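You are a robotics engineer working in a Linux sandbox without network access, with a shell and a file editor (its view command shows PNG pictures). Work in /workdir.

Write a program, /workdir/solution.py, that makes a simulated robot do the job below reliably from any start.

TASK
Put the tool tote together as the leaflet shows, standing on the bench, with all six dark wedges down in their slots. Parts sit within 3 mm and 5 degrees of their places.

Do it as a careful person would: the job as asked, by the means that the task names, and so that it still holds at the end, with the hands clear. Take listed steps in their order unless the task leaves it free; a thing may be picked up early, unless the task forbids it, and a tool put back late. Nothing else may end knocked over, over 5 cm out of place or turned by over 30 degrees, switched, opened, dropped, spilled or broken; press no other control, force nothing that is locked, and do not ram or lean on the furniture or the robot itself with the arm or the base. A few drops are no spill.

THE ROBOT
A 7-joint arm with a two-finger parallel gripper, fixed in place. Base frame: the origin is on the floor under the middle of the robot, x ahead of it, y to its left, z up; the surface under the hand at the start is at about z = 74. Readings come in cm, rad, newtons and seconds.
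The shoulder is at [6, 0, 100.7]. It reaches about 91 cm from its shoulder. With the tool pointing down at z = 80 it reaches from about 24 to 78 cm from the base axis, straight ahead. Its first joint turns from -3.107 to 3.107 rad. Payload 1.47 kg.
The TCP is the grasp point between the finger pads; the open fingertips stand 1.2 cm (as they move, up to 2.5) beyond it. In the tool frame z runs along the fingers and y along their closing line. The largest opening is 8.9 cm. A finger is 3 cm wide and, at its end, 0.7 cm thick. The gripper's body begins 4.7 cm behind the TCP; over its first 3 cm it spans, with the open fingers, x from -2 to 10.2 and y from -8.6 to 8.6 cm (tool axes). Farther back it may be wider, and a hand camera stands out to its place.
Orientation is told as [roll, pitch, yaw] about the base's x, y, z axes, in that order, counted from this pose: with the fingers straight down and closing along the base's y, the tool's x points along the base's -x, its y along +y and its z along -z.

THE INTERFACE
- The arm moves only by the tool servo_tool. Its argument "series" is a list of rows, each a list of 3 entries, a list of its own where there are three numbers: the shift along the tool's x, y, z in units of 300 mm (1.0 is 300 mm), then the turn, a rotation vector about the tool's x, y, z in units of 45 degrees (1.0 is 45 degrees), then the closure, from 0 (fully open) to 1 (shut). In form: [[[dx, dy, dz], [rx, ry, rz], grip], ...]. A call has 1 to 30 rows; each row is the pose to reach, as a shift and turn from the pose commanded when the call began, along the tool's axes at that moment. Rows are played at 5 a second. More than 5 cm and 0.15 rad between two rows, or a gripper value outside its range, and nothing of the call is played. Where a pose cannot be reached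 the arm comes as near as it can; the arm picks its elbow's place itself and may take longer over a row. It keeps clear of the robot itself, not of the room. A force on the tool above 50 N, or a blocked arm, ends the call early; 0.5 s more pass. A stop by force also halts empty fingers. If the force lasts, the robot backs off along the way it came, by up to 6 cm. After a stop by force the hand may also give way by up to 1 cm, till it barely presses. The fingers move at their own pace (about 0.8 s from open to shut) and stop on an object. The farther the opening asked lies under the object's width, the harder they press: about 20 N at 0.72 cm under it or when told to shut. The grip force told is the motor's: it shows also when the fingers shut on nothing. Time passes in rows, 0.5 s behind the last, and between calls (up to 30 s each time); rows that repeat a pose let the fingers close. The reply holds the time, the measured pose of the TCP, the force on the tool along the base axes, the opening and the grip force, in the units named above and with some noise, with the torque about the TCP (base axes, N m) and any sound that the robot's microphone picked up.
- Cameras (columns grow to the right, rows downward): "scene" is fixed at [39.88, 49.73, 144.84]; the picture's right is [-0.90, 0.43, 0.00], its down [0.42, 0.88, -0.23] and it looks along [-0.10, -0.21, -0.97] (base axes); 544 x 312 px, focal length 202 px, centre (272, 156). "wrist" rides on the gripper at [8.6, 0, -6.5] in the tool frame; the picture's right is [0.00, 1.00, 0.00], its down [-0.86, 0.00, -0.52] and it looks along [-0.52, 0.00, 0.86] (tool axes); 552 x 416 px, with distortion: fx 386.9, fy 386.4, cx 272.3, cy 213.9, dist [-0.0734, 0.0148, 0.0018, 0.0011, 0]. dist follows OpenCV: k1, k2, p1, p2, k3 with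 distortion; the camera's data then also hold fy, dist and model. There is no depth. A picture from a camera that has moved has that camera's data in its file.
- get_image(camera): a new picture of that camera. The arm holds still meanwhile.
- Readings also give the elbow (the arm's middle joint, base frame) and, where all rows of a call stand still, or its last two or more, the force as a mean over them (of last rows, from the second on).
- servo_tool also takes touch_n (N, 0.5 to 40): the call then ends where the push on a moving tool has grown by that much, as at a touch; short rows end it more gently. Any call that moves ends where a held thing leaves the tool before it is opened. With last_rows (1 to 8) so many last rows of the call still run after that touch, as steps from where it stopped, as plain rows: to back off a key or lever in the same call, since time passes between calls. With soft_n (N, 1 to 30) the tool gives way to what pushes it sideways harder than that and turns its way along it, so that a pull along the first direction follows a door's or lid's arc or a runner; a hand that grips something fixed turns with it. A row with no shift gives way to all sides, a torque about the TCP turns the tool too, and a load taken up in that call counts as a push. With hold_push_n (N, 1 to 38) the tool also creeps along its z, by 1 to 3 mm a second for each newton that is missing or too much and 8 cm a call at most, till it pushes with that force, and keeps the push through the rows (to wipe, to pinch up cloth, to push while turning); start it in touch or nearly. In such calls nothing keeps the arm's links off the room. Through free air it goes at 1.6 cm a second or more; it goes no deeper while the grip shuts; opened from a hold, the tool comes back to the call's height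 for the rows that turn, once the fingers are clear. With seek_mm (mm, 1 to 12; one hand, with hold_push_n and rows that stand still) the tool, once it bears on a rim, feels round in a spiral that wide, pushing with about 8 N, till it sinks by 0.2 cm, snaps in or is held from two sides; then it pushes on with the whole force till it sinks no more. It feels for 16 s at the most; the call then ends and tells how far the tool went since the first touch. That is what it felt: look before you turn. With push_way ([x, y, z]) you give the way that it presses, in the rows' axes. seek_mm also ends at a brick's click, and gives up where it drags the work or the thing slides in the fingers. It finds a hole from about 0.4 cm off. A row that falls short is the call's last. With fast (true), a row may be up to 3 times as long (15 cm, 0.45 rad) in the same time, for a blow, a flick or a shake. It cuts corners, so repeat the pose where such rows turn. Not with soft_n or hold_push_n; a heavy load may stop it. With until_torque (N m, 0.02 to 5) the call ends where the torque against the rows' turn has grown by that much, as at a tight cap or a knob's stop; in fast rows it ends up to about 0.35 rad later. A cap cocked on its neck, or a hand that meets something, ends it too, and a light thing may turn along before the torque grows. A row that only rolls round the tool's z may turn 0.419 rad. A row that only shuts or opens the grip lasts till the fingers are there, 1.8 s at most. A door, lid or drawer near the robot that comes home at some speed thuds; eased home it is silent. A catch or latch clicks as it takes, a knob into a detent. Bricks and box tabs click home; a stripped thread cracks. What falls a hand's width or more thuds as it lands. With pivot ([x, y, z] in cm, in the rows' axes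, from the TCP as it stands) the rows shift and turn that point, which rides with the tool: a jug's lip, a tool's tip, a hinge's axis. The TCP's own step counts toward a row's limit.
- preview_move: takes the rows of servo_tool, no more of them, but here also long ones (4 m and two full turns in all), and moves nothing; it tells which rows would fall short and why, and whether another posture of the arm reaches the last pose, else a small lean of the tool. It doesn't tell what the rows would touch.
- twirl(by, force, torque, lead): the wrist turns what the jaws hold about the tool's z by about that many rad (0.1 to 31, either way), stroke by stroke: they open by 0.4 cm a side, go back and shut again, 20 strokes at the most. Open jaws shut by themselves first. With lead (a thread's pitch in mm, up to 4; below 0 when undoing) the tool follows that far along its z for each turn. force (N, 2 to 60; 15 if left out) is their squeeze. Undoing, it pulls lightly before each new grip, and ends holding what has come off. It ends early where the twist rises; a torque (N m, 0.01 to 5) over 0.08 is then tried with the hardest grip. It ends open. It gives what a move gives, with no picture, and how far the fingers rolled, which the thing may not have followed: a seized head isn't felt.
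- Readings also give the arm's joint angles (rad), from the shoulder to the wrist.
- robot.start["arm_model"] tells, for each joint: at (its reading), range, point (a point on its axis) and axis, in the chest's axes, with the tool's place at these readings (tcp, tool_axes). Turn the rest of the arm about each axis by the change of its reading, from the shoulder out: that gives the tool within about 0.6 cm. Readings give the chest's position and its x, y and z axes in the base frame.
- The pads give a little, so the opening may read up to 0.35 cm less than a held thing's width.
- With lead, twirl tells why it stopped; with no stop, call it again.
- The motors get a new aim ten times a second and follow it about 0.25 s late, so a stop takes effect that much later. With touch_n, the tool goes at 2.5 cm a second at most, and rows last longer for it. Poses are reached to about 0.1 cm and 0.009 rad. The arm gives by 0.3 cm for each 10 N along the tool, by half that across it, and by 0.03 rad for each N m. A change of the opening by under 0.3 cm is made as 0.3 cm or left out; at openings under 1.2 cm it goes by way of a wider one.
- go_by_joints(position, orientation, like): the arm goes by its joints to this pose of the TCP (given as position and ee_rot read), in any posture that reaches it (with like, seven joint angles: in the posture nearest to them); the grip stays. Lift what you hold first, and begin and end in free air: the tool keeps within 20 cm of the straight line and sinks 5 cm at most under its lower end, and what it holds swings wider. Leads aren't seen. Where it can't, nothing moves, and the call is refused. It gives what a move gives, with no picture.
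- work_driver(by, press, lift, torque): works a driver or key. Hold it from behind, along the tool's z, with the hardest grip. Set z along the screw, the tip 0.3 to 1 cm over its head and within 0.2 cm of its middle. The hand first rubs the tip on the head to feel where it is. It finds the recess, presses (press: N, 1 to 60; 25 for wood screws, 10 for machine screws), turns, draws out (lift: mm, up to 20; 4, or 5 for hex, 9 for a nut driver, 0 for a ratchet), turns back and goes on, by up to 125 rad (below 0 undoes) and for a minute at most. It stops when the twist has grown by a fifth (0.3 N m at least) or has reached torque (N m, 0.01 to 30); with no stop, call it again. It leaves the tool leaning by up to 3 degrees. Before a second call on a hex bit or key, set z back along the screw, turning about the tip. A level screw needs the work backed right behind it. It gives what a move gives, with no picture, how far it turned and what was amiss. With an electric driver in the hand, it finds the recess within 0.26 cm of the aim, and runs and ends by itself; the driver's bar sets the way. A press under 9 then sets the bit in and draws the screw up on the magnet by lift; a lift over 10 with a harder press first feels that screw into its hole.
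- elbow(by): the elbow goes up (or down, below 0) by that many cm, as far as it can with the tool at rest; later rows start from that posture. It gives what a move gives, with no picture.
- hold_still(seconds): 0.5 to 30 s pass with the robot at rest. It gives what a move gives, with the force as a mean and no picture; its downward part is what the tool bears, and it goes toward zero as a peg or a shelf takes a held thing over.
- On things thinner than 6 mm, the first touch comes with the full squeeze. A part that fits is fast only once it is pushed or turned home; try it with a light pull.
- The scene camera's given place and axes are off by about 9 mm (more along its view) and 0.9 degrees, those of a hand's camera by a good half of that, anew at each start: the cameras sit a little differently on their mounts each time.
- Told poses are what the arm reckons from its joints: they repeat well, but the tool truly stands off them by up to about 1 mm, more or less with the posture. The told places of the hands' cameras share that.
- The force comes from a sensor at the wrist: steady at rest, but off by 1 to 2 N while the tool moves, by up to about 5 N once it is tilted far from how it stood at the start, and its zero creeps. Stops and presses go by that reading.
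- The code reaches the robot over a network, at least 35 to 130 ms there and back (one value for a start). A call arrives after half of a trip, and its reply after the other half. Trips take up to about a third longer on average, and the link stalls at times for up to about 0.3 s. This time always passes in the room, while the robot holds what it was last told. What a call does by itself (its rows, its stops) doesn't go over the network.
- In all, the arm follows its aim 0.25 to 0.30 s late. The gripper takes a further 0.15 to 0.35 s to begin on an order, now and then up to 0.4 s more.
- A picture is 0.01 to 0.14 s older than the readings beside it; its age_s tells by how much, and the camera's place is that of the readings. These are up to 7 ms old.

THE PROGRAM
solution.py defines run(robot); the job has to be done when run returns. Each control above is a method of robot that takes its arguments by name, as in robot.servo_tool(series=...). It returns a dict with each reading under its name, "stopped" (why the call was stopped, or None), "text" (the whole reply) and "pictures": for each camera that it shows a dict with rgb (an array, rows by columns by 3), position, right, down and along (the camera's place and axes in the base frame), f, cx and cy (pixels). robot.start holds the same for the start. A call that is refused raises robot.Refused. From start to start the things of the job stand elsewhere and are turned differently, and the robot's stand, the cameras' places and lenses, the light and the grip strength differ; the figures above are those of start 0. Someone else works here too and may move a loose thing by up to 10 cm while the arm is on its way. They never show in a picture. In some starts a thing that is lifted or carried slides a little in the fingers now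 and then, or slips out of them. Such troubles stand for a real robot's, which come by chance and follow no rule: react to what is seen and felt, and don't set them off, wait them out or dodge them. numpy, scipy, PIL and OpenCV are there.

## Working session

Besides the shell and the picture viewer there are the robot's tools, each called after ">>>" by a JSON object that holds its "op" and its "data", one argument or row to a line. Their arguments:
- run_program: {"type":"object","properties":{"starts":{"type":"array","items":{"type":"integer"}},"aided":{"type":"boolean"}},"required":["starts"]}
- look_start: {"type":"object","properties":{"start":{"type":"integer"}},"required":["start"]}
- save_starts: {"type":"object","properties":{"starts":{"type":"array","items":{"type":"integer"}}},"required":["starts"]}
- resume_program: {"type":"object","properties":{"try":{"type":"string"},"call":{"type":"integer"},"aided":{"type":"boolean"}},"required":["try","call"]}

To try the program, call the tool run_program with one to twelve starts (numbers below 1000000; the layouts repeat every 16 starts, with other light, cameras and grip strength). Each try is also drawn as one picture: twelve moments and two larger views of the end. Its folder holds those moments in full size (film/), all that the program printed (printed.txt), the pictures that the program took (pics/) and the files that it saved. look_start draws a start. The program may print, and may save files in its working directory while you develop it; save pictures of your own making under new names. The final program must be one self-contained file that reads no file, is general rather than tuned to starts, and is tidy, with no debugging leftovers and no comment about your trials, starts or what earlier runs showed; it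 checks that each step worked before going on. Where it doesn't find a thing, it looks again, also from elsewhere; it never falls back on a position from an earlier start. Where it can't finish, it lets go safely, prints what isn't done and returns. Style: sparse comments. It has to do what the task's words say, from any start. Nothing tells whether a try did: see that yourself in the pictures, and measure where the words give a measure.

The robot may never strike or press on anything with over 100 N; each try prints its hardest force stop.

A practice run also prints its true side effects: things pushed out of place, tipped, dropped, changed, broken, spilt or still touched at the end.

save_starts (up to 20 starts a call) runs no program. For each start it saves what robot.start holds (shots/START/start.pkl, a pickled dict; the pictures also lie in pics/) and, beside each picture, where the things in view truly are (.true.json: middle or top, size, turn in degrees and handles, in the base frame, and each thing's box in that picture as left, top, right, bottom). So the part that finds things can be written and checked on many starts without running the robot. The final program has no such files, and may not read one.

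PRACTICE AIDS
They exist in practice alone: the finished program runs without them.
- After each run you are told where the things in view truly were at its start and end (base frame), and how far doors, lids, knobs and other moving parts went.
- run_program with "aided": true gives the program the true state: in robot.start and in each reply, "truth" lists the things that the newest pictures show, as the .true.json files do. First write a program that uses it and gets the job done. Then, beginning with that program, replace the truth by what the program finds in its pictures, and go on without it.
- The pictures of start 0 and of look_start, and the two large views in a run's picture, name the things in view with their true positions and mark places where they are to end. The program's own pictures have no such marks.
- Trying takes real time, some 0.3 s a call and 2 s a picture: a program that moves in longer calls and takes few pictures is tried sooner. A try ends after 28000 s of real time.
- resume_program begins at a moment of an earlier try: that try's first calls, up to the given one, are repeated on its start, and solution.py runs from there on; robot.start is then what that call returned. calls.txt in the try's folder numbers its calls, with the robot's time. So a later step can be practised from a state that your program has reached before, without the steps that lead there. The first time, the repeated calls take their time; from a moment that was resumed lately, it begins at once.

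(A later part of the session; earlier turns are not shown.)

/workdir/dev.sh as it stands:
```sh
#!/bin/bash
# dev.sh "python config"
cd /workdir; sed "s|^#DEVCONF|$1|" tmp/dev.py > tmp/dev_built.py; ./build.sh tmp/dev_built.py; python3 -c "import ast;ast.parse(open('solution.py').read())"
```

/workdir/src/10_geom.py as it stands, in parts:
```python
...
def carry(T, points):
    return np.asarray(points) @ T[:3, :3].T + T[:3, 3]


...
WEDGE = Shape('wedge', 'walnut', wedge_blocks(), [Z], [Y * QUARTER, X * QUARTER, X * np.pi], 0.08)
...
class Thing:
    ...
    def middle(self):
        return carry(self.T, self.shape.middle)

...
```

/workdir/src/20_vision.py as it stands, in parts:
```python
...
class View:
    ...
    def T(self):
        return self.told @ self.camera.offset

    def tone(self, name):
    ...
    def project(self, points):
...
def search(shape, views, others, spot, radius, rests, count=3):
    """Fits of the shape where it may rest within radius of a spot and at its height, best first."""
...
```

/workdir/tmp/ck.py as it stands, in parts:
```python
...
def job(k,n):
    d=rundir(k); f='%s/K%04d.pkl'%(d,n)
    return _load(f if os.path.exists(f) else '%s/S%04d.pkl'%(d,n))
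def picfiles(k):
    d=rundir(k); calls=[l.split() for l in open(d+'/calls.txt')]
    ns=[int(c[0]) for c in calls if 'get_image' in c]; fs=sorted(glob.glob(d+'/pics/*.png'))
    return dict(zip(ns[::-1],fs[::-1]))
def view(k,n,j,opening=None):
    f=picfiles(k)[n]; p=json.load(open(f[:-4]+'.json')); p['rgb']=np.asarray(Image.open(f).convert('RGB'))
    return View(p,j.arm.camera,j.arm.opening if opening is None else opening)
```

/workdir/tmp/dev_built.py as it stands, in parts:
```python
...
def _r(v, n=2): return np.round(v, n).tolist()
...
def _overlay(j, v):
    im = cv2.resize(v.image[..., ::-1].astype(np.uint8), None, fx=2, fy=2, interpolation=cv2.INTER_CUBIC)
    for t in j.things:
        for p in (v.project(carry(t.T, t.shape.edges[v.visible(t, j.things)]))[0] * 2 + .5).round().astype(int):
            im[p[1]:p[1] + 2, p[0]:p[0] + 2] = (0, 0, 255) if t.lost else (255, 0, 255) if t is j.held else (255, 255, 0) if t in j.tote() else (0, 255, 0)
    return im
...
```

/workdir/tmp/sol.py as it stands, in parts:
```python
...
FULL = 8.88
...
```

```bash
cd /workdir; cat src/50_plan.py src/60_job.py
```

```text
# ---------------------------------------------------------------- planning

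HOVER, SPARE = 6.0, 1.4


class Seat:
    """Where a part belongs in the bottom's frame, and the straight way in.

    way points back out. gates are the depths still to go at which the part has to enter something.
    leads are the points of the part that enter first; each follows a host, the seat of another part.
    """

    def __init__(self, shape, T, way, aside, start, gates, leads, hosts=()):
        self.shape, self.T, self.way, self.aside, self.start = shape, T, way, aside, start
        self.gates, self.leads, self.hosts = gates, np.array(leads, float), hosts
        self.thing = None


def leaflet_steps():
    signs = (1, -1)
    ends = [Seat(END, shift(10.7 * s, 0, 0) @ spin((s + 1) * QUARTER * Z), s * X, Z, 5.8, [4.0],
                 [(0.7, y, 3.3) for y in (2.6, -2.6)]) for s in signs]
    wedges = [Seat(WEDGE, shift(12.085 * s, 2.6 * t, 1.8), Z, s * X, 3.0, [2.2], [(0, 0, 0)])
              for s in signs for t in signs]
    sides = [Seat(SIDE, shift(0, 5.6 * t, 2.6) @ spin((t + 1) * QUARTER * Z), Z, t * Y, 11.0, [9.85],
                  [(-10.45 * s * t, 0, 0) for s in signs], ends) for t in signs]
    dividers = [Seat(DIVIDER, shift(3.4 * s, 0, 4) @ spin(QUARTER * Z), Z, -s * X, 4.9, [4.0],
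                     [(5.35 * t, 0, 0) for t in signs], sides) for s in signs]
    handle = Seat(HANDLE, shift(0, 0, 13.4), X, Z, 26.4, [25.4, 4.0], [(10.7 * s, 0, 0.8) for s in signs], ends)
    keys = [Seat(WEDGE, shift(12.085 * s, 0, 12.8), Z, s * X, 4.2, [2.2], [(0, 0, 0)], [handle]) for s in signs]
    return [ends, wedges, sides, dividers, [handle], keys]


def tilts(poses):
    return np.arccos(np.clip(-poses[..., 2, 2], -1, 1))


class Plan:
    """Take the thing, seen as `twin`, at `grip` in its frame; hold it by G; bring it to `goal`."""

    def __init__(self, thing, twin, G, width, goal, cost, blockers, skew=np.eye(4)):
        self.thing, self.twin, self.G, self.width, self.goal = thing, twin, G, width, goal
        self.cost, self.blockers, self.grip = cost + 1.5 * len(blockers), blockers, G @ skew


class Planner(Lookout):
    def place_of(self, seat, left=0.0):
        """The seat's pose as its hosts really stand, with a depth left to go."""
        T = self.bottom.T @ seat.T
        if seat.hosts:
            drawn = carry(T, seat.leads)
            real = np.array([carry(host.thing.T @ inv(host.T) @ seat.T, lead) for host, lead in zip(seat.hosts, seat.leads)])
            turn = np.cross(unit(drawn[-1] - drawn[0]), unit(real[-1] - real[0]))
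            T = shift(real.mean(0)) @ spin(turn) @ shift(-drawn.mean(0)) @ T
        return T @ shift(left * seat.way @ seat.T[:3, :3])

    def depth_left(self, seat, thing):
        return (inv(self.place_of(seat)) @ np.r_[thing.middle, 1])[:3] @ (seat.way @ seat.T[:3, :3]) \
            - seat.shape.middle @ (seat.way @ seat.T[:3, :3])

    def workable(self, poses, widths, steepest):
        """Which tool poses are steep enough, clear of the bench and within reach, as is the way back from them."""
        good = tilts(poses) < steepest
        for width in np.unique(widths):
            points = np.concatenate([solid.hull for opening in (width, width + SPARE) for solid in hand(opening)])
            some = good & (widths == width)
            good[some] = (poses[some, 2, :3] @ points.T).min(1) + poses[some, 2, 3] > self.level + 0.17
        for back in (HOVER, 0):
            if good.any():
                good[good] = self.arm.solve(poses[good] @ shift(0, 0, -back))[1]
        return good

    def hindrances(self, poses, width, target=None):
        """The loose things in the way of the hand at these poses, or None if something else is."""
        found, tote = set(), self.tote()
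        for T in poses:
            if self.beyond_fence(carry(T, hand(width + SPARE)[1].hull)).max() > 10:
                return None
            for thing, gap in self.gaps(T, width + SPARE, 0.5):
                if gap < (0.15 if thing is target or thing in tote else 0.45):
                    if thing is target or thing in tote or thing.shape in (STAND, LEAFLET):
                        return None
                    found.add(thing)
        return found

    def in_the_way_of(self, grip, width, target):
        return self.hindrances([grip @ shift(0, 0, -back) for back in (0, 2, 4, HOVER)], width, target)

    def swept(self, seat):
        """The loose things that the part would meet on its way in."""
        poses = [self.place_of(seat, left) for left in np.arange(0, seat.start + 1.5, 1.4)]
        return {thing for thing in self.things if thing not in self.tote()
                and any(seat.shape.gap(thing.shape, inv(T) @ thing.T, 1) < 0.8 for T in poses)}

    def grip_costs(self, shape, T, G, area):
        """Steep, broad grips over the middle are the best."""
        poses = T @ G
        lever = norm((poses[..., :3, 3] + 1.5 * poses[..., :3, 2] - carry(T, shape.middle))[..., :2])
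        return tilts(poses) + 0.12 * lever - 0.7 * np.log(area)

    def strokes(self, seat, left, homes):
        """For each grip on the bar, the depth left once the fingers have come up to an end."""
        way = self.bottom.T[:3, :3] @ seat.way
        along = (homes[:, :3, 3] - self.bottom.T[:3, 3]) @ way
        until = np.maximum(0, np.where(along + left > 11, 13.3, -8.1) - along)
        sees_tip = (homes[:, :3, 0] @ way < -0.9) & (np.abs(along + 7.5) < 0.8)
        for gate in seat.gates:
            if left > gate - 0.3:
                until = np.where(sees_tip, until, np.maximum(until, gate + 0.6))
        return until

    def seat_grips(self, seat, left, steepest):
        """The grips that suit the seat, best first: index, cost and the depth that they leave."""
        grasps, place = grasps_of(seat.shape), self.place_of(seat)
        homes, way = place @ grasps.G, self.bottom.T[:3, :3] @ seat.way
        until = self.strokes(seat, left, homes) if seat.shape is HANDLE else np.zeros(len(homes))
        good = (until == 0) | (until < min(left, seat.gates[0]) - 2)
        for depth in (np.full(len(homes), left), until):
            poses = homes[good]
            poses[:, :3, 3] += np.outer(depth[good], way)
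            good[good] = self.workable(poses, grasps.width[good], steepest)
        costs = self.grip_costs(seat.shape, place, grasps.G, grasps.area) + until
        return sorted(((i, costs[i], until[i]) for i in np.nonzero(good)[0]), key=lambda row: row[1])

    def plan_fitting(self, seat, things, left, steepest):
        """The best way to bring one of these things to the seat, or None."""
        grasps, rows = grasps_of(seat.shape), self.seat_grips(seat, left, steepest)
        if not rows:
            return None
        index, swept, options = np.array([row[0] for row in rows]), self.swept(seat), []

        @functools.lru_cache(None)
        def at_seat(i, until):
            poses = [self.place_of(seat, depth) @ grasps.G[i] for depth in np.linspace(until, left, 4)]
            return self.hindrances(poses + [poses[0] @ shift(0, 0, -back) for back in (2, 4)], grasps.width[i])

        for thing, twin in itertools.product(things, seat.shape.twins):
            poses = thing.T @ twin @ grasps.G[index]
            far = 0.01 * norm(thing.middle - self.place_of(seat)[:3, 3])
            if left == seat.start or np.trace(inv(self.place_of(seat, left))[:3, :3] @ (thing.T @ twin)[:3, :3]) > 2:
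                options += [(rows[k][1] + tilts(poses[k]) + far, k, thing, twin)
                            for k in np.nonzero(self.workable(poses, grasps.width[index], 1.1))[0]]
        best = None
        for cost, k, thing, twin in sorted(options, key=lambda option: option[0]):
            if best and cost > best.cost - 0.2:
                break
            i, _, until = rows[k]
            there = at_seat(i, until)
            here = None if there is None else self.in_the_way_of(thing.T @ twin @ grasps.G[i], grasps.width[i], thing)
            if here is not None:
                plan = Plan(thing, twin, grasps.G[i], grasps.width[i], until, cost, (here | there | swept) - {thing})
                best = plan if best is None or plan.cost < best.cost else best
        return best

    def free_spots(self, thing, rest):
        """Poses on the bench with room round them, clear of the work on the tote: the best ones and their costs."""
        low, cell = self.outline.min(0) - 20, 0.5
        free = np.ones(((self.outline.max(0) + 20 - low) / cell).astype(int)[::-1], np.uint8)
        inside = np.zeros_like(free)

        def paint(image, points, value):
            cv2.fillConvexPoly(image, cv2.convexHull(((points[:, :2] - low) / cell).round().astype(np.int32)), value)

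        paint(inside, self.outline, 1)
        paint(free, carry(self.bottom.T, box(-17, 17, -7.5, 7.5, 0, 0)), 0)
        for other in self.things:
            if other is not thing:
                paint(free, carry(other.T, other.shape.hull), 0)
        room = cv2.distanceTransform(free, cv2.DIST_L2, 5) * cell * inside
        grid = floor_grid(self.outline.min(0), self.outline.max(0), 1.5).reshape(-1, 2)
        reach = np.maximum(0, np.abs(norm(grid - self.arm.shoulder[:2]) - 48) - 12)
        skin, rows = np.r_[thing.shape.hull, thing.shape.skin[::len(thing.shape.skin) // 40]], []
        for turn in np.arange(12) * np.pi / 6:
            T = shift(0, 0, self.level) @ spin(turn * Z) @ rest
            least = sample(room, (grid[:, None] + carry(T, skin)[:, :2] - low) / cell).min(1)
            costs = 0.012 * norm(grid - thing.middle[:2]) + 0.2 * reach - 0.5 * np.minimum(least, 4.5)
            costs += 0.1 * norm(rotvec(inv(T) @ thing.T)) + np.where(least < 1.3, np.inf, 0)
            for _ in range(8):
                k = costs.argmin()
                rows.append((costs[k], shift(*grid[k], 0) @ T))
                costs[norm(grid - grid[k]) < 4] = np.inf
        rows = sorted((row for row in rows if row[0] < np.inf), key=lambda row: row[0])
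        return np.array([T for _, T in rows]).reshape(-1, 4, 4), [cost for cost, _ in rows]

    def plan_moving(self, thing, rests, next_grips=()):
        """The best way to set the thing down elsewhere, in the first of these rests that can be had, or None."""
        shape, grasps = thing.shape, grasps_of(thing.shape)
        skews = [np.eye(4)] + [spin_about(1.5 * Z, angle * X) for angle in (0.2, -0.2, 0.4, -0.4)]
        for rest, skew in itertools.product(rests, skews):
            spots, spot_costs = self.free_spots(thing, rest)
            if len(next_grips) and len(spots):
                order = np.nonzero(sum(self.workable(spots @ twin @ grasps.G[i], np.full(len(spots), grasps.width[i]), 1.1)
                                       for twin in shape.twins for i in next_grips))[0]
                spots, spot_costs = spots[order], [spot_costs[k] for k in order]
            if not len(spots):
                continue
            good = tilts(rest @ grasps.G) < 1.1
            good[good] = self.workable(thing.T @ grasps.G[good] @ skew, grasps.width[good], 1.1)
            costs = self.grip_costs(shape, thing.T, grasps.G, grasps.area) + tilts(rest @ grasps.G) ** 2
            best = None
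            for i in sorted(np.nonzero(good)[0], key=lambda i: costs[i])[:400]:
                if best and costs[i] + spot_costs[0] > best.cost - 0.4:
                    break
                G, width = grasps.G[i], grasps.width[i]
                here = self.in_the_way_of(thing.T @ G @ skew, width, thing)
                if here is None:
                    continue
                for k in np.nonzero(self.workable(spots @ G, np.full(len(spots), width), 1.1))[0][:12]:
                    if self.in_the_way_of(spots[k] @ G, width, None) in (set(), {thing}):
                        plan = Plan(thing, np.eye(4), G, width, spots[k], costs[i] + spot_costs[k], here, skew)
                        best = plan if best is None or plan.cost < best.cost else best
                        break
            if best:
                return best

# ---------------------------------------------------------------- the job

# Offsets across the way (aside, and square to that) to try in turn where a part does not enter.
NUDGES = [(0, 0), (0, 0), (0.06, 0), (-0.06, 0), (0, 0.05), (0, -0.05), (0.11, 0), (-0.11, 0),
          (0.05, 0.05), (-0.05, -0.05), (0.05, -0.05), (-0.05, 0.05)]


class Job(Planner):
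    def __init__(self, robot):
        super().__init__(robot)
        self.steps = leaflet_steps()

    def take(self, plan):
        """Grips the thing as planned, after a last look at it."""
        arm, thing = self.arm, plan.thing
        thing.T = thought = thing.T @ plan.twin
        self.travel(thing.T @ plan.grip @ shift(0, 0, -HOVER), plan.width + SPARE)
        self.look()
        if any(other.lost for other in self.things) or norm(thing.skin - carry(thought, thing.shape.skin)).max() > 0.8:
            raise Trouble('things have moved')
        grip = thing.T @ plan.grip
        if not self.go([grip @ shift(0, 0, -k) for k in (4.5, 3.5, 2.7, 2, 1.4, 0.9, 0.5, 0.2, 0)], touch_n=6):
            arm.move(grip @ shift(0, 0, -HOVER))
            thing.lost = True
            raise Trouble('the fingers met something')
        arm.set_opening(0)
        if not -0.5 < arm.opening - plan.width < 0.25:
            self.let_go(plan.width)
            thing.lost = True
            raise Trouble(f'no grip on the {thing.shape.name}')
        off = inv(arm.measured) @ thing.T @ plan.G
        self.hold = shift(off[:3, 3] * [1, 0, 1]) @ spin(rotvec(off) * Y) @ inv(plan.G)
        self.held, self.width = thing, plan.width
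        self.look()

    def let_go(self, width):
        arm, self.held = self.arm, None
        arm.set_opening(width + SPARE)
        arm.follow([arm.T @ shift(0, 0, -k) for k in (0.4, 1, 2, 3, 4.5, HOVER)])

    def creep(self, way, steps, most, rest=None):
        """Goes on by single millimetres till the push reaches `most`. Tells whether it went all the way."""
        rest = self.arm.force() if rest is None else rest
        for _ in range(steps):
            if not self.go([shift(0.1 * way) @ self.arm.T] * 4) or (rest - self.arm.felt) @ way > most:
                return False
        return True

    def set_down(self, T):
        self.travel(shift(1.2 * Z) @ T @ inv(self.hold))
        self.look()
        self.go(line(self.arm.T, shift(0.2 * Z) @ T @ inv(self.hold), 0.4))
        self.creep(-Z, 10, 0.6)
        self.let_go(self.width)
        self.look()

    def move_aside(self, thing, next_grips=(), depth=0):
        """Sets the thing down in a free place: upright, or else on another face."""
        upright, *rests = thing.shape.rests
        rests = [rest for rest in rests if all((rest @ twin)[2, :3] @ thing.T[2, :3] < 0.9 for twin in thing.shape.twins)]
        plan = (self.plan_moving(thing, [upright], next_grips)
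                or (upright[2, :3] @ thing.T[2, :3] < 0.9 and self.plan_moving(thing, rests)))
        if not plan or depth > 2:
            raise Trouble(f'the {thing.shape.name} cannot be moved')
        if plan.blockers:
            return self.move_aside(min(plan.blockers, key=lambda other: other.shape.radius), depth=depth + 1)
        self.take(plan)
        self.set_down(plan.goal)

    def aim(self, seat, left, nudge=(0, 0)):
        offset = nudge[0] * seat.aside + nudge[1] * np.cross(seat.way, seat.aside)
        if seat.shape is SIDE:
            offset = offset - 0.02 * seat.aside  # the groove's inner wall guides it, the outer does not
        return shift(self.bottom.T[:3, :3] @ offset) @ self.place_of(seat, left)

    def align(self, seat, gate, nudge):
        """Brings the held part square before a gate.

        The servo comes to rest up to half a millimetre off, anew after each small detour;
        so it makes detours until the picture shows the part in line.
        """
        arm, thing, R = self.arm, self.held, self.bottom.T[:3, :3]
        way, aside = R @ seat.way, R @ seat.aside
        leads = [-14 * seat.way + 0.8 * Z] if seat.shape is HANDLE else seat.leads
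        across = np.eye(3) - np.outer(way, way) - (np.outer(Z, Z) if seat.shape is END else 0)
        errors = [np.zeros(6)]
        for k in range(9):
            lag = np.mean(errors[1:] or errors, 0)
            goal = self.aim(seat, gate + 0.22, nudge) @ inv(self.hold) @ shift(-lag[:3]) @ spin(-lag[3:])
            if gate == seat.gates[0]:
                detour = shift(0.9 * way + 0.35 * (aside + np.cross(way, aside))) @ goal @ spin([0.025] * 3)
            else:
                hole = carry(self.place_of(seat), 10.7 * seat.way + 0.8 * Z)
                detour = shift(0.4 * way) @ spin_about(hole, 0.025 * (aside + np.cross(way, aside))) @ goal
            if seat.shape is END:
                goal = shift(0.2 * Z) @ goal
            self.go(line(arm.T, detour, 0.5) + [detour] + line(detour, goal, 0.4) + [goal])
            if seat.shape is END:
                self.creep(-Z, 7, 0.7)
            commanded, view = arm.T, self.look()
            off = inv(commanded) @ view.tool
            errors.append(np.r_[off[:3, 3], rotvec(off)])
            wanted = self.aim(seat, gate + 0.22, nudge)
            miss = np.abs((carry(thing.T, leads) - carry(wanted, leads)) @ across @ R).max()
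            skew = norm(rotvec(inv(wanted) @ thing.T))
            slack = (3 if seat.shape is WEDGE else 1) * (1 + 0.12 * k)
            if miss < 0.02 * slack and skew < 0.007 * slack:
                return

    def enter(self, seat, gate):
        way = self.bottom.T[:3, :3] @ seat.way
        for nudge in NUDGES:
            self.align(seat, gate, nudge)
            before = self.depth_left(seat, self.held) - gate
            free = self.creep(-way, max(2, round(before / 0.1) + 4), {END: 6, WEDGE: 5, HANDLE: 2}.get(seat.shape, 1.2))
            self.look()
            if free and self.depth_left(seat, self.held) < gate - 0.18:
                return
            self.go(line(self.arm.T, shift(0.7 * way) @ self.arm.T, 0.3))
        raise Trouble(f'the {seat.shape.name} does not enter')

    def advance(self, seat, left):
        """Slides the held part along its way till this much is left."""
        arm, thing = self.arm, self.held
        for _ in range(9):
            now = self.depth_left(seat, thing)
            if now < left + 0.06:
                return
            way, step = self.place_of(seat, 1)[:3, 3] - self.place_of(seat)[:3, 3], min(now - left, 6)
            start = self.place_of(seat, now) @ inv(self.hold) if seat.shape is HANDLE else arm.T
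            if not self.go(line(arm.T, start, 0.3) + line(start, shift(-step * way) @ start, 0.25), touch_n=7):
                self.go([shift(0.2 * way) @ arm.T] * 2)
            self.look()
        raise Trouble(f'the {seat.shape.name} is stuck')

    def insert(self, seat, until):
        thing, R = self.held, self.bottom.T[:3, :3]
        if not self.engaged(seat, thing):
            self.travel(shift(0.5 * R @ seat.aside) @ self.place_of(seat, seat.start) @ inv(self.hold))
            self.look()
        for gate in seat.gates:
            if until < gate < self.depth_left(seat, thing) + 0.3:
                if gate != seat.gates[0]:
                    self.advance(seat, gate + 0.7)
                self.enter(seat, gate)
        if seat.shape is HANDLE:
            return self.advance(seat, until)
        self.advance(seat, 0.3)
        self.creep(-R @ seat.way, 6, 5 if seat.shape is END else 2)
        self.look()

    def engaged(self, seat, thing):
        """Whether the thing has entered the seat, if only by a little."""
        left = self.depth_left(seat, thing)
        return -2 < left < seat.gates[0] - 0.1 and any(
            norm(carry(thing.T @ twin, seat.leads) - carry(self.place_of(seat, left), seat.leads)).max()
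            < (2 if seat.shape is HANDLE else 0.5) for twin in seat.shape.twins)

    def offset_from(self, seat, T):
        off = inv(self.bottom.T @ seat.T) @ T
        return norm(carry(off, seat.shape.middle) - seat.shape.middle), norm(rotvec(off))

    def check(self, seat, thing):
        """Counts the thing as seated if a picture shows it in its place."""
        view = self.look()
        fit = self.refit([thing], view, ANYHOW / 10, ANYHOW)
        distance, angle = self.offset_from(seat, fit.T)
        if fit.score < 0.45:
            thing.lost = True
        elif distance < 0.2 and angle < 0.07:
            off = inv(self.bottom.T @ seat.T) @ fit.T
            thing.T, thing.lost = self.bottom.T @ seat.T @ levelled(off, 0), False
            seat.thing, thing.seat = thing, seat
        else:
            thing.T, thing.lost = fit.T, False

    def choose(self, seats):
        """The next seat to fill and a plan for it. Parts that have entered already come first."""
        loose = [thing for thing in self.of(seats[0].shape) if not thing.seat]
        for seat, thing in itertools.product(seats, loose):
            if self.engaged(seat, thing):
                return seat, self.plan_fitting(seat, [thing], self.depth_left(seat, thing), 0.7)
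        plans = []
        for seat in seats:
            for side in (1, -1) if seat.shape is HANDLE else ():
                near = norm(carry(self.bottom.T, 32 * side * X) - self.arm.shoulder)
                if abs(near - 58) <= abs(norm(carry(self.bottom.T, -32 * side * X) - self.arm.shoulder) - 58):
                    seat.way = side * X
            plan = self.plan_fitting(seat, loose, seat.start, {WEDGE: 0.7, END: 0.3}.get(seat.shape, 0.05))
            plans += [(seat, plan)] if plan else []
            if plan and not plan.blockers and seat.shape is WEDGE:
                break
        return min(plans, key=lambda pair: pair[1].cost, default=(seats[0], None))

    def do_next(self, seats):
        for thing in self.things:
            if thing.lost:
                self.find_again(thing)
        seat, plan = self.choose(seats)
        if plan is None:
            loose = [thing for thing in self.of(seat.shape) if not thing.seat]
            grips = self.seat_grips(seat, seat.start, 0.7 if seat.shape is WEDGE else 0.05)
            self.move_aside(loose[0], [row[0] for row in grips[:4]])
        elif plan.blockers:
            self.move_aside(min(plan.blockers, key=lambda other: other.shape.radius))
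        else:
            self.take(plan)
            self.insert(seat, plan.goal)
            self.let_go(plan.width)
            self.check(seat, plan.thing)

    def assemble(self):
        troubles = 0
        for _ in range(70):
            seats = next(filter(None, ([seat for seat in step if not seat.thing] for step in self.steps)), None)
            if seats is None:
                return
            try:
                self.do_next(seats)
            except Trouble as trouble:
                print(f'Trouble: {trouble}.')
                troubles += 1
                if troubles > 3 or self.held:
                    raise


def run(robot):
    job = Job(robot)
    job.survey()
    job.assemble()
```

```bash
cd /workdir; cat tmp/dev.py tmp/ck.py tmp/t10.py tmp/L.py tmp/t3.py; ls runs shots
```

```text
# ======== dev wrapper
import pickle, os, time, traceback
RESUME = None
STOP_AFTER = None
#DEVCONF
class _R:
    def __init__(s, robot): s.robot, s.start, s.n = robot, robot.start, 0
    def __getattr__(s, name):
        f = getattr(s.robot, name)
        def g(**k):
            s.n += 1
            o = f(**k)
            if name != 'get_image' and (o['stopped'] or 'out of reach' in o['text'] or 'sound' in o['text'].lower()):
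                _log('  !', name, o['stopped'], [l for l in o['text'].split('\n') if 'reach' in l or 'ound' in l])
            return o
        return g
_LOG = []
_S = {'job': None, 'pic': 0, 'r': None}
def _log(*a):
    with open('log.txt', 'a') as f: f.write('%4d %s\n' % (_S['r'].n, ' '.join(str(x) for x in a).replace('np.float64', '')))
def _r(v, n=2): return np.round(v, n).tolist()
SH = {s.name: s for s in (BOTTOM, END, SIDE, DIVIDER, HANDLE, WEDGE, STAND, LEAFLET)}
class _P(pickle.Pickler):
    def persistent_id(s, o): return o.name if isinstance(o, Shape) else 'robot' if isinstance(o, _R) else None
class _U(pickle.Unpickler):
    def persistent_load(s, i): return _S['r'] if i == 'robot' else SH[i]
    def find_class(s, m, n): return globals()[n] if n in ('Job', 'Arm', 'Thing', 'Seat', 'Camera', 'View', 'Plan') else super().find_class(m, n)
def _state(o): return {k: v for k, v in o.__dict__.items()}
def _save(name):
    j = _S['job']; d = _state(j); a = _state(j.arm); a['reply'] = {k: v for k, v in a['reply'].items() if k != 'pictures'}
    a['camera'] = _state(a['camera']); d['arm'] = a
    objs = j.things + [s for st in j.steps for s in st]
    class P(_P):
        def persistent_id(s, o):
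            if isinstance(o, (Thing, Seat)): return 'obj%d' % objs.index(o)
            return _P.persistent_id(s, o)
    P(open(name, 'wb')).dump((d, [_state(o) for o in objs]))
def _load(name, n_things=16):
    objs = {}
    class U(_U):
        def persistent_load(s, i):
            if i.startswith('obj'): return objs.setdefault(int(i[3:]), object.__new__(Thing))
            return _U.persistent_load(s, i)
    d, states = U(open(name, 'rb')).load()
    for k, st in enumerate(states):
        o = objs.setdefault(k, object.__new__(Thing)); o.__dict__.update(st)
        if 'gates' in st: o.__class__ = Seat
    j = object.__new__(Job); a = object.__new__(Arm); a.__dict__.update(d['arm']); c = Camera(); c.__dict__.update(a.camera); a.camera = c
    j.__dict__.update(d); j.arm = a
    return j
def _overlay(j, v):
    im = cv2.resize(v.image[..., ::-1].astype(np.uint8), None, fx=2, fy=2, interpolation=cv2.INTER_CUBIC)
    for t in j.things:
        for p in (v.project(carry(t.T, t.shape.edges[v.visible(t, j.things)]))[0] * 2 + .5).round().astype(int):
            im[p[1]:p[1] + 2, p[0]:p[0] + 2] = (0, 0, 255) if t.lost else (255, 0, 255) if t is j.held else (255, 255, 0) if t in j.tote() else (0, 255, 0)
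    return im
def _wrap(cls, name, before=None, after=None):
    old = getattr(cls, name)
    def f(self, *a, **k):
        if before: before(self, *a, **k)
        o = old(self, *a, **k)
        if after: after(self, o, *a, **k)
        return o
    setattr(cls, name, f)
def _after_look(j, v):
    n = _S['r'].n
    cv2.imwrite('L%04d.jpg' % n, _overlay(j, v), [1, 85]); _save('K%04d.pkl' % n)
    msg = ''
    if j.held:
        f = Fit([j.held], [v], j.things, IN_HAND / 100, v.tool, (2, 2)); h = j.hold @ _S.get('hold0', np.eye(4))
        msg = 'held %.2f/%d d%s r%s' % (f.score, f.count, _r(h[:3, 3]), _r(rotvec(h), 3))
        s = _S.get('seat')
        if s:
            left = j.depth_left(s, j.held); w = j.place_of(s, left); leads = [-14 * s.way + 0.8 * Z] if s.shape is HANDLE else s.leads
            msg += ' left %.2f miss %s rot %s' % (left, _r((carry(j.held.T, leads) - carry(w, leads)) @ j.bottom.T[:3, :3] * 10, 1), _r(rotvec(j.held.T @ inv(w)) @ j.bottom.T[:3, :3], 3))
    f = Fit(j.tote(), [v], j.things, IN_PLAY / 100, None, (2, 2))
    _log('look', msg, 'tote %.2f/%d' % (f.score, f.count), _r(j.bottom.T[:3, 3]), [t.shape.name for t in j.things if t.lost] or '')
def _before_next(j, seats):
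    _S['seat'] = None; _save('S%04d.pkl' % _S['r'].n)
    done = sum(bool(s.thing) for st in j.steps for s in st)
    _log('== next', seats[0].shape.name, 'done', done, 'clock', j.arm.reply.get('clock'), 'cpu', round(time.process_time()))
    if STOP_AFTER is not None and done >= STOP_AFTER: raise SystemExit
def _before_take(j, p):
    _S['hold0'] = p.G
    _log('take', p.thing.shape.name, _r(p.thing.middle, 1), 'G', _r(p.G[:3, 3]), 'tilt', _r(tilts(p.thing.T @ p.twin @ p.grip)), 'w', p.width, 'goal', _r(p.goal if np.ndim(p.goal) == 0 else p.goal[:3, 3], 1))
_wrap(Lookout, 'look', None, _after_look)
_wrap(Job, 'do_next', _before_next)
_wrap(Job, 'take', _before_take, lambda j, o, p: _log('  opening', j.arm.opening))
_wrap(Job, 'insert', lambda j, s, u: _S.update(seat=s))
_wrap(Job, 'align', lambda j, s, g, n: _log('align', g, n))
_wrap(Job, 'creep', lambda j, *a: _S.update(n0=_S['r'].n), lambda j, o, *a: _log('  creep', o, 'steps', _S['r'].n - _S['n0'] - 1, 'of', a[1], 'F', _r(j.arm.felt, 1)))
_wrap(Job, 'check', None, lambda j, o, s, t: _log('check', bool(s.thing), t.lost, _r((inv(j.bottom.T @ s.T) @ t.T)[:3, 3]), _r(rotvec(inv(j.bottom.T @ s.T) @ t.T), 3)))
_wrap(Lookout, 'find_again', lambda j, t: _log('find', t.shape.name, _r(t.middle, 1)), lambda j, o, t: _log('  found', _r(t.middle, 1), 'up', _r(t.T[2, :3])))
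_wrap(Lookout, 'survey', None, lambda j, o: _log('survey', len(j.things), 'level', _r(j.level), 'cam', _r(j.arm.camera.offset[:3, 3])))
_oi = Trouble.__init__
Trouble.__init__ = lambda s, m: (_log('TROUBLE', m), _oi(s, m))[1]
_run = run
def run(robot):
    r = _S['r'] = _R(robot)
    try:
        if RESUME:
            r.n = int(RESUME[-8:-4]); j = _S['job'] = _load(RESUME); j.assemble()
        else:
            _wrap(Job, '__init__', None, lambda j, o, rb: _S.update(job=j)); _run(r)
    except SystemExit: pass
    except Exception: _log(traceback.format_exc()); print(traceback.format_exc()[-400:])
    j = _S['job']; print('seated', sum(bool(s.thing) for st in j.steps for s in st), 'cpu', round(time.process_time()))
# load checkpoints and pictures of a run
import sys,glob,json,os
src=open('/workdir/solution.py').read(); exec(src)
from PIL import Image
class _Fake: n=0
_S['r']=_Fake(); _log=lambda *a:print(*a)
def rundir(k): return glob.glob('/workdir/runs/%s*'%k)[0]
def job(k,n):
    d=rundir(k); f='%s/K%04d.pkl'%(d,n)
    return _load(f if os.path.exists(f) else '%s/S%04d.pkl'%(d,n))
def picfiles(k):
    d=rundir(k); calls=[l.split() for l in open(d+'/calls.txt')]
    ns=[int(c[0]) for c in calls if 'get_image' in c]; fs=sorted(glob.glob(d+'/pics/*.png'))
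    return dict(zip(ns[::-1],fs[::-1]))
def view(k,n,j,opening=None):
    f=picfiles(k)[n]; p=json.load(open(f[:-4]+'.json')); p['rgb']=np.asarray(Image.open(f).convert('RGB'))
    return View(p,j.arm.camera,j.arm.opening if opening is None else opening)
# offline planning on the true layouts
from sol import *
from lay import layout
import pickle,sys,time
LE={2:(70.5,60.1,-51),4:(61.1,57.5,-38),8:(77.5,49.4,-40),9:(77.9,-10.4,-91),12:(55.6,58.6,-37),0:(64.6,62.8,-50),1:(76.8,57.9,-48)}
class Rb: pass
class Sim(Job):
    def take(s,p):
        s.p=p; p.thing.T=p.thing.T@p.twin; s.arm.T=p.thing.T@p.grip; s.held,s.hold,s.width=p.thing,inv(p.G),p.width
    def set_down(s,T):
        s.route(shift(1.2*Z)@T@inv(s.hold),s.width)
        s.out.append('MOVE %s t%.1f'%(s.held.shape.name,tilts(s.arm.T))); s.held.T=T; s.held=None
    def insert(s,seat,until):
        if not s.engaged(seat,s.held): s.route(shift(0.5*s.bottom.T[:3,:3]@seat.aside)@s.place_of(seat,seat.start)@inv(s.hold),s.width)
        s.held.T=s.place_of(seat,until); s.out.append('%s t%.1f%s'%(seat.shape.name[:3],tilts(s.held.T@s.p.G),' %.1f'%until if until else '')); s.u=until
    def let_go(s,w): s.held=None
    def check(s,seat,t):
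        if s.u==0: seat.thing,t.seat=t,seat
def make(k):
    r=Rb(); r.start=pickle.load(open(f'shots/{k}/start.pkl','rb')); j=Sim(r); j.things=layout(k); j.bottom=j.of(BOTTOM)[0]; j.out=[]
    if k in LE and not j.of(LEAFLET): j.things.append(Thing(LEAFLET,shift(*LE[k][:2],74)@spin(np.radians(LE[k][2])*Z)))
    j.set_outline(np.concatenate([carry(t.T,t.shape.hull) for t in j.things])); return j
if __name__=='__main__':
  for k in map(int,sys.argv[1:]):
    j=make(k); t0=time.time()
    try: j.assemble()
    except Trouble as e: j.out.append('FAIL %s'%e)
    print(k,round(time.time()-t0),'; '.join(j.out),flush=True)
import sys,cv2,glob,numpy as np
d=glob.glob('runs/%s*'%sys.argv[1])[0]; ims=[cv2.imread('%s/L%04d.jpg'%(d,int(n))) for n in sys.argv[2:]]
if len(ims)>1: ims=[cv2.resize(i,None,fx=.72,fy=.72,interpolation=cv2.INTER_AREA) for i in ims]; ims+=[ims[0]*0]*(len(ims)%2); ims=[np.hstack(ims[i:i+2]) for i in range(0,len(ims),2)]
cv2.imwrite('tmp/v.png',np.vstack(ims))
from sol import *
from lay import layout
import pickle,sys,time
def load(path):
    frame,pics=pickle.load(open(path,'rb'))
    cam=Camera()
    views=[View(p['wrist'],cam,FULL) for p in pics if 'wrist' in p]
    return frame,cam,views
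def draw(views,things,name='tmp/v.png',cols=3):
    ims=[]
    for v in views:
        im=v.image[...,::-1].astype(np.uint8).copy()
        for t in things:
            i=v.visible(t,things)
            for p in v.project(carry(t.T,t.shape.edges[i]))[0].round().astype(int): im[p[1],p[0]]=(0,255,0) if t.shape.tone!='cherry' else (255,255,0)
        ims.append(im)
    while len(ims)%cols: ims.append(ims[0]*0)
    cv2.imwrite(name,np.vstack([np.hstack(ims[i:i+cols]) for i in range(0,len(ims),cols)]))
def err(t,truth):
    c=[x for x in truth if x.shape is t.shape]
    if not c: return 'n/a'
    x=min(c,key=lambda x:norm(x.middle-t.middle))
    a=min(norm(rotvec(inv(x.T@tw)@t.T)) for tw in t.shape.twins)
    return '%s ang %.3f'%((t.middle-x.middle).round(2),a)
if __name__=='__main__':
    s=int(sys.argv[2]); truth=layout(s%16)
    frame,cam,views=load(sys.argv[1]); level=74.
    t0=time.time()
    grid=carry(frame,at_height(floor_grid((-15,-30),(15,30),1.0),0))
    cols=[]
    for v in views:
        uv,fr=v.project(grid); cols.append(sample(v.colour,uv)[fr])
    cam.bench=bench_colour(np.concatenate(cols)); print(cam.bench)
    c=frame[:2,3]
    fits=search(BOTTOM,views,[],c-30,c+30,level,BOTTOM.rests[:1],2)
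    print([(round(f.score,2),f.count) for f in fits],time.time()-t0)
    things=[Thing(BOTTOM,fits[0].T)]; print(err(things[0],truth))
    level+=calibrate(cam,things,views,(16,14,12,10,8,6,5,4,3,2))
    print(level,cam.offset[:3,3],rotvec(cam.offset),err(things[0],truth),time.time()-t0)
    corners=carry(frame,box(-32,42,-50,50,0,0))[:,:2]
    for shape,n in STOCK.items():
        if shape is BOTTOM: continue
        fits=search(shape,views,things,corners.min(0),corners.max(0),level,shape.rests[:1],n+2)
        for f in fits:
            t=Thing(shape,f.T)
            ok=len([x for x in things if x.shape is shape])<n and all(overlap(shape,f.T,o)<.1 for o in things)
            print(shape.name,ok,round(f.score,2),f.count,err(t,truth))
            if ok: things.append(t)
        print(time.time()-t0)
    level+=calibrate(cam,[t for t in things if t.shape is not LEAFLET],views,(4,3,2,2))
    print(level,cam.offset[:3,3],rotvec(cam.offset),time.time()-t0)
    for t in things: print(t.shape.name,err(t,truth))
    draw(views,things,'tmp/v2.png')
runs:
002_start1
003_start14
004_start14
005_start9
006_start9
007_start9
008_start14
010_start12
011_start14
012_start14
013_start14
014_start0
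014_start6
015_start1
015_start10
015_start12
015_start2
015_start4
015_start8
015_start9
016_start6

shots:
0
1
10
100
101
102
103
104
105
106
107
108
109
11
110
111
112
113
114
115
116
117
118
119
12
13
14
15
2
3
4
5
6
7
8
9
```

```bash
cd /workdir; cat runs/016_start6/log.txt; cat runs/016_start6/calls.txt | tail -40; ls runs/016_start6
```

```text
  29 survey 16 level 73.88 cam [0.43, -0.01, -0.3]
  29 == next end done 0 clock 63.7 cpu 28
  29 take wedge [39.1, 24.6, 76.0] G [0.0, 0.0, 4.35] tilt 0.0 w 1.2 goal [39.9, 28.2, 73.9]
  32 look  tote 0.87/74 [47.24, 5.6, 73.87] 
  35 look held 0.76/14 d[-0.93, -0.0, 0.45] r[-0.001, 0.162, 0.0] tote 0.62/22 [47.24, 5.6, 73.88] 
  35   opening 1.2
  37 look held 0.67/9 d[-0.93, -0.01, 0.45] r[-0.0, 0.162, 0.0] tote 0.77/11 [47.24, 5.6, 73.88] 
  45   creep False steps 6 of 10 F [-0.4, -0.2, 2.4]
  48 look  tote 0.89/43 [47.24, 5.6, 73.88] 
  48 == next end done 0 clock 127.2 cpu 32
  48 take end [55.4, 27.7, 82.1] G [0.0, 0.0, 16.65] tilt 0.0 w 1.4 goal 0.0
  50 look  tote 0.94/119 [47.27, 5.63, 73.88] ['wedge']
  50 TROUBLE things have moved
  50 == next end done 0 clock 131.5 cpu 33
  50 find wedge [39.9, 28.2, 75.6]
 134 TROUBLE a wedge is not to be seen
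 134 == next end done 0 clock 397.0 cpu 80
 134 find wedge [39.9, 28.2, 75.6]
 220 TROUBLE a wedge is not to be seen
 220 == next end done 0 clock 674.0 cpu 123
 220 find wedge [39.9, 28.2, 75.6]
 305 TROUBLE a wedge is not to be seen
 305 Traceback (most recent call last):
  File "solution.py", line 1582, in run
    _wrap(Job, '__init__', None, lambda j, o, rb: _S.update(job=j)); _run(r)
                                                                     ~~~~^^^
  File "solution.py", line 1476, in run
    job.assemble()
    ~~~~~~~~~~~~^^
  File "solution.py", line 1465, in assemble
    self.do_next(seats)
    ~~~~~~~~~~~~^^^^^^^
  File "solution.py", line 1539, in f
    o = old(self, *a, **k)
  File "solution.py", line 1444, in do_next
    self.find_again(thing)
    ~~~~~~~~~~~~~~~^^^^^^^
  File "solution.py", line 1539, in f
    o = old(self, *a, **k)
  File "solution.py", line 1030, in find_again
    raise Trouble(f'a {thing.shape.name} is not to be seen')
<run_path>.Trouble: a wedge is not to be seen

266 819.1 s get_image
267 824.0 s servo_tool
268 824.1 s get_image
269 829.8 s servo_tool
270 830.6 s servo_tool
271 830.6 s get_image
272 832.2 s go_by_joints
273 836.2 s servo_tool
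274 836.3 s get_image
275 842.0 s servo_tool
276 847.6 s servo_tool
277 852.6 s servo_tool
278 852.7 s get_image
279 858.4 s servo_tool
280 864.1 s servo_tool
281 867.1 s servo_tool
282 867.2 s get_image
283 872.9 s servo_tool
284 872.9 s get_image
285 874.6 s go_by_joints
286 880.2 s servo_tool
287 881.2 s servo_tool
288 881.3 s get_image
289 882.8 s go_by_joints
290 888.4 s servo_tool
291 890.6 s servo_tool
292 890.7 s get_image
293 892.4 s go_by_joints
294 895.9 s servo_tool
295 895.9 s get_image
296 913.2 s servo_tool
297 918.8 s servo_tool
298 921.5 s servo_tool
299 921.5 s get_image
300 933.3 s go_by_joints
301 939.0 s servo_tool
302 944.6 s servo_tool
303 944.7 s get_image
304 958.8 s servo_tool
305 958.9 s get_image
K0032.pkl
K0035.pkl
K0037.pkl
K0048.pkl
K0050.pkl
L0032.jpg
L0035.jpg
L0037.jpg
L0048.jpg
L0050.jpg
S0029.pkl
S0048.pkl
S0050.pkl
S0134.pkl
S0220.pkl
calls.txt
film
film.png
log.txt
pics
printed.txt
solution.py
```

View /workdir/start0/pics/000_scene.png

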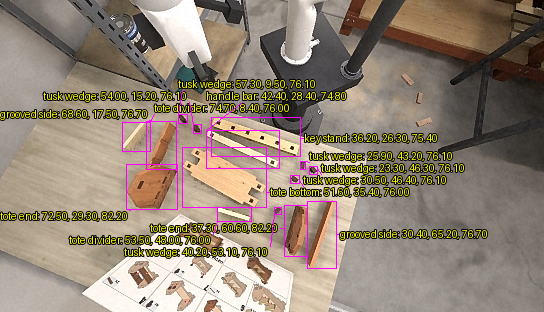

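```bash
cd /workdir; python3 tmp/L.py 016 32 35 37 48
```

```text
(no output)
```

View /workdir/tmp/v.png

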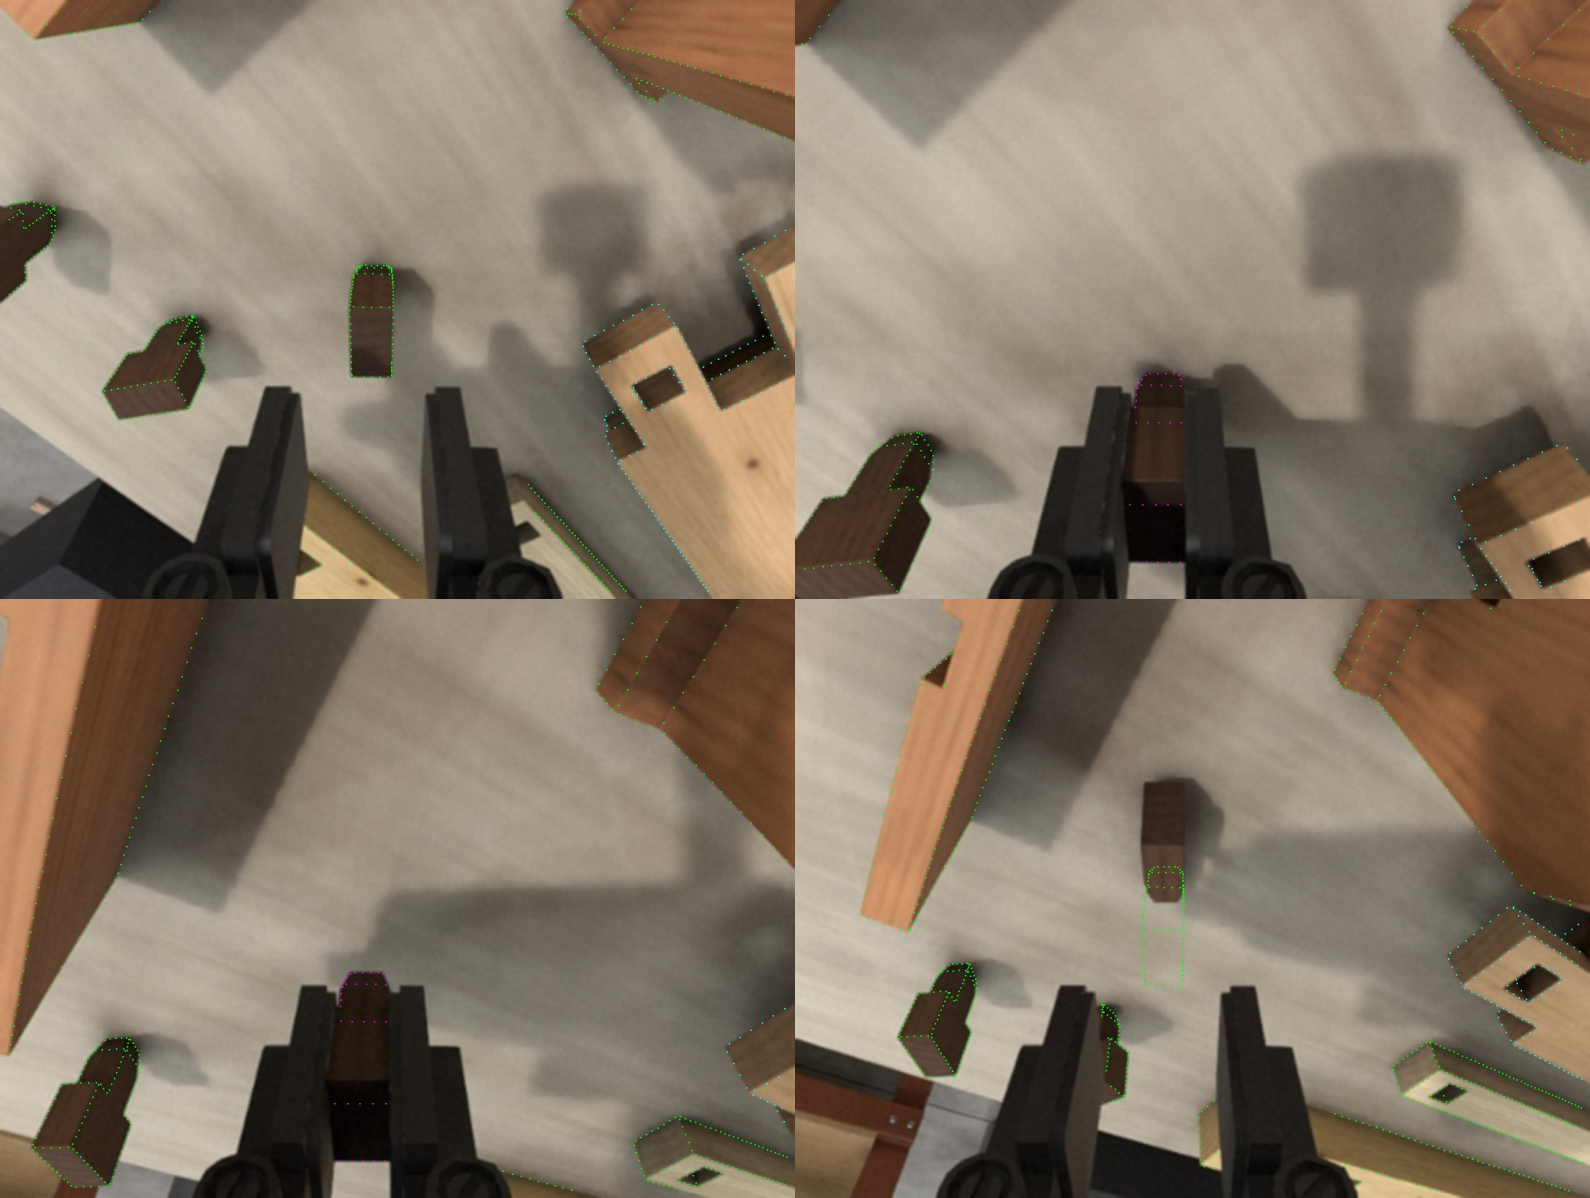

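```bash
cd /workdir; cat tmp/t12.py; cat > tmp/t13.py <<'E'
exec(open('tmp/ck.py').read())
j=job('016',50); pf=picfiles('016'); ns=[n for n in sorted(pf) if 50<n<70]; print(ns)
vs=[view('016',n,j,FULL) for n in ns[:2]]
t=[t for t in j.things if t.lost][0]; others=[o for o in j.things if not o.lost]
spot=np.r_[t.middle[:2],j.level]
for r in WEDGE.rests:
    print('rest',_r(r[2,:3]),_r(r[:3,3]))
    for f in search(WEDGE,vs,others,spot,16,[r],2): print('   ',_r(f.score),f.count,_r(f.total),_r(carry(f.T,WEDGE.middle)),_r(f.T[:3,2]))
f=search(WEDGE,vs,others,spot,16,[WEDGE.rests[2]],2)[0]
t.T=f.T;t.lost=False
ims=[]
for v in vs:
    im=_overlay(j,v); u=(v.project(t.middle[None])[0][0]*2).astype(int); ims.append(cv2.resize(im[max(0,u[1]-80):u[1]+80,u[0]-80:u[0]+80],(640,640)))
    tn=(v.tone('walnut')*255).astype(np.uint8); u//=2; ims.append(cv2.cvtColor(cv2.resize(tn[max(0,u[1]-40):u[1]+40,u[0]-40:u[0]+40],(640,640)),cv2.COLOR_GRAY2BGR))
cv2.imwrite('tmp/v.png',np.vstack([np.hstack(ims[:2]),np.hstack(ims[2:])]))
E
./dev.sh "STOP_AFTER=3"; python3 tmp/t13.py
```

```text
from t10 import *
j=make(4)
for seat in j.steps[0]:
    for t in j.things:
        if t.shape in (STAND,LEAFLET): print(t.shape.name,[round(float(END.gap(t.shape,inv(j.place_of(seat,l))@t.T,3)),1) for l in range(0,8)])
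j=make(2)
old=j.route
def route(goal,op):
    try: return old(goal,op)
    except Trouble:
        here=j.arm.T; print('room',j.room(here,op),j.room(goal,op),'r',norm((goal[:3,3]-j.arm.shoulder)[:2]))
        for z in min(here[2, 3], goal[2, 3]) + np.array([10,16, 20, 24, 29]):
            tops=j.raised(here,z),j.raised(goal,z)
            if None in tops: print(z,'none'); continue
            (A,qa),(B,qb)=tops
            print(round(z),(B-goal)[:3,3].round(1),[round(float(min(j.room(T,op) for T in P)),2) for P in (line(here,A,1.5),j.arm.between(qa,qb),line(B,goal,1.5))])
        raise
j.route=route
try: j.assemble()
except Trouble: pass
[53, 56, 59, 63, 65, 67]
rest [0.0, 0.0, 1.0] [0.0, 0.0, 0.0]
    0.2 105 47.43 [40.34, 28.45, 75.98] [-0.0, 0.0, 1.0]
    0.15 95 34.69 [42.25, 29.53, 75.98] [-0.0, -0.0, 1.0]
rest [-1.0, 0.0, 0.0] [-2.1, 0.0, 0.6]
    0.47 91 87.59 [41.42, 29.1, 74.48] [0.86, 0.5, 0.0]
    0.47 91 87.16 [41.42, 29.1, 74.47] [0.86, 0.5, -0.0]
rest [0.0, 1.0, 0.0] [0.0, 2.1, 1.2]
    0.4 81 96.62 [41.4, 29.07, 75.08] [0.89, 0.45, 0.0]
    0.4 81 90.16 [41.41, 28.99, 75.07] [0.87, 0.5, -0.0]
rest [0.0, 0.0, -1.0] [0.0, 0.0, 4.2]
    0.38 103 85.73 [42.22, 29.54, 75.98] [0.0, -0.0, -1.0]
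    0.16 107 55.21 [41.41, 29.18, 75.98] [-0.0, 0.0, -1.0]
```

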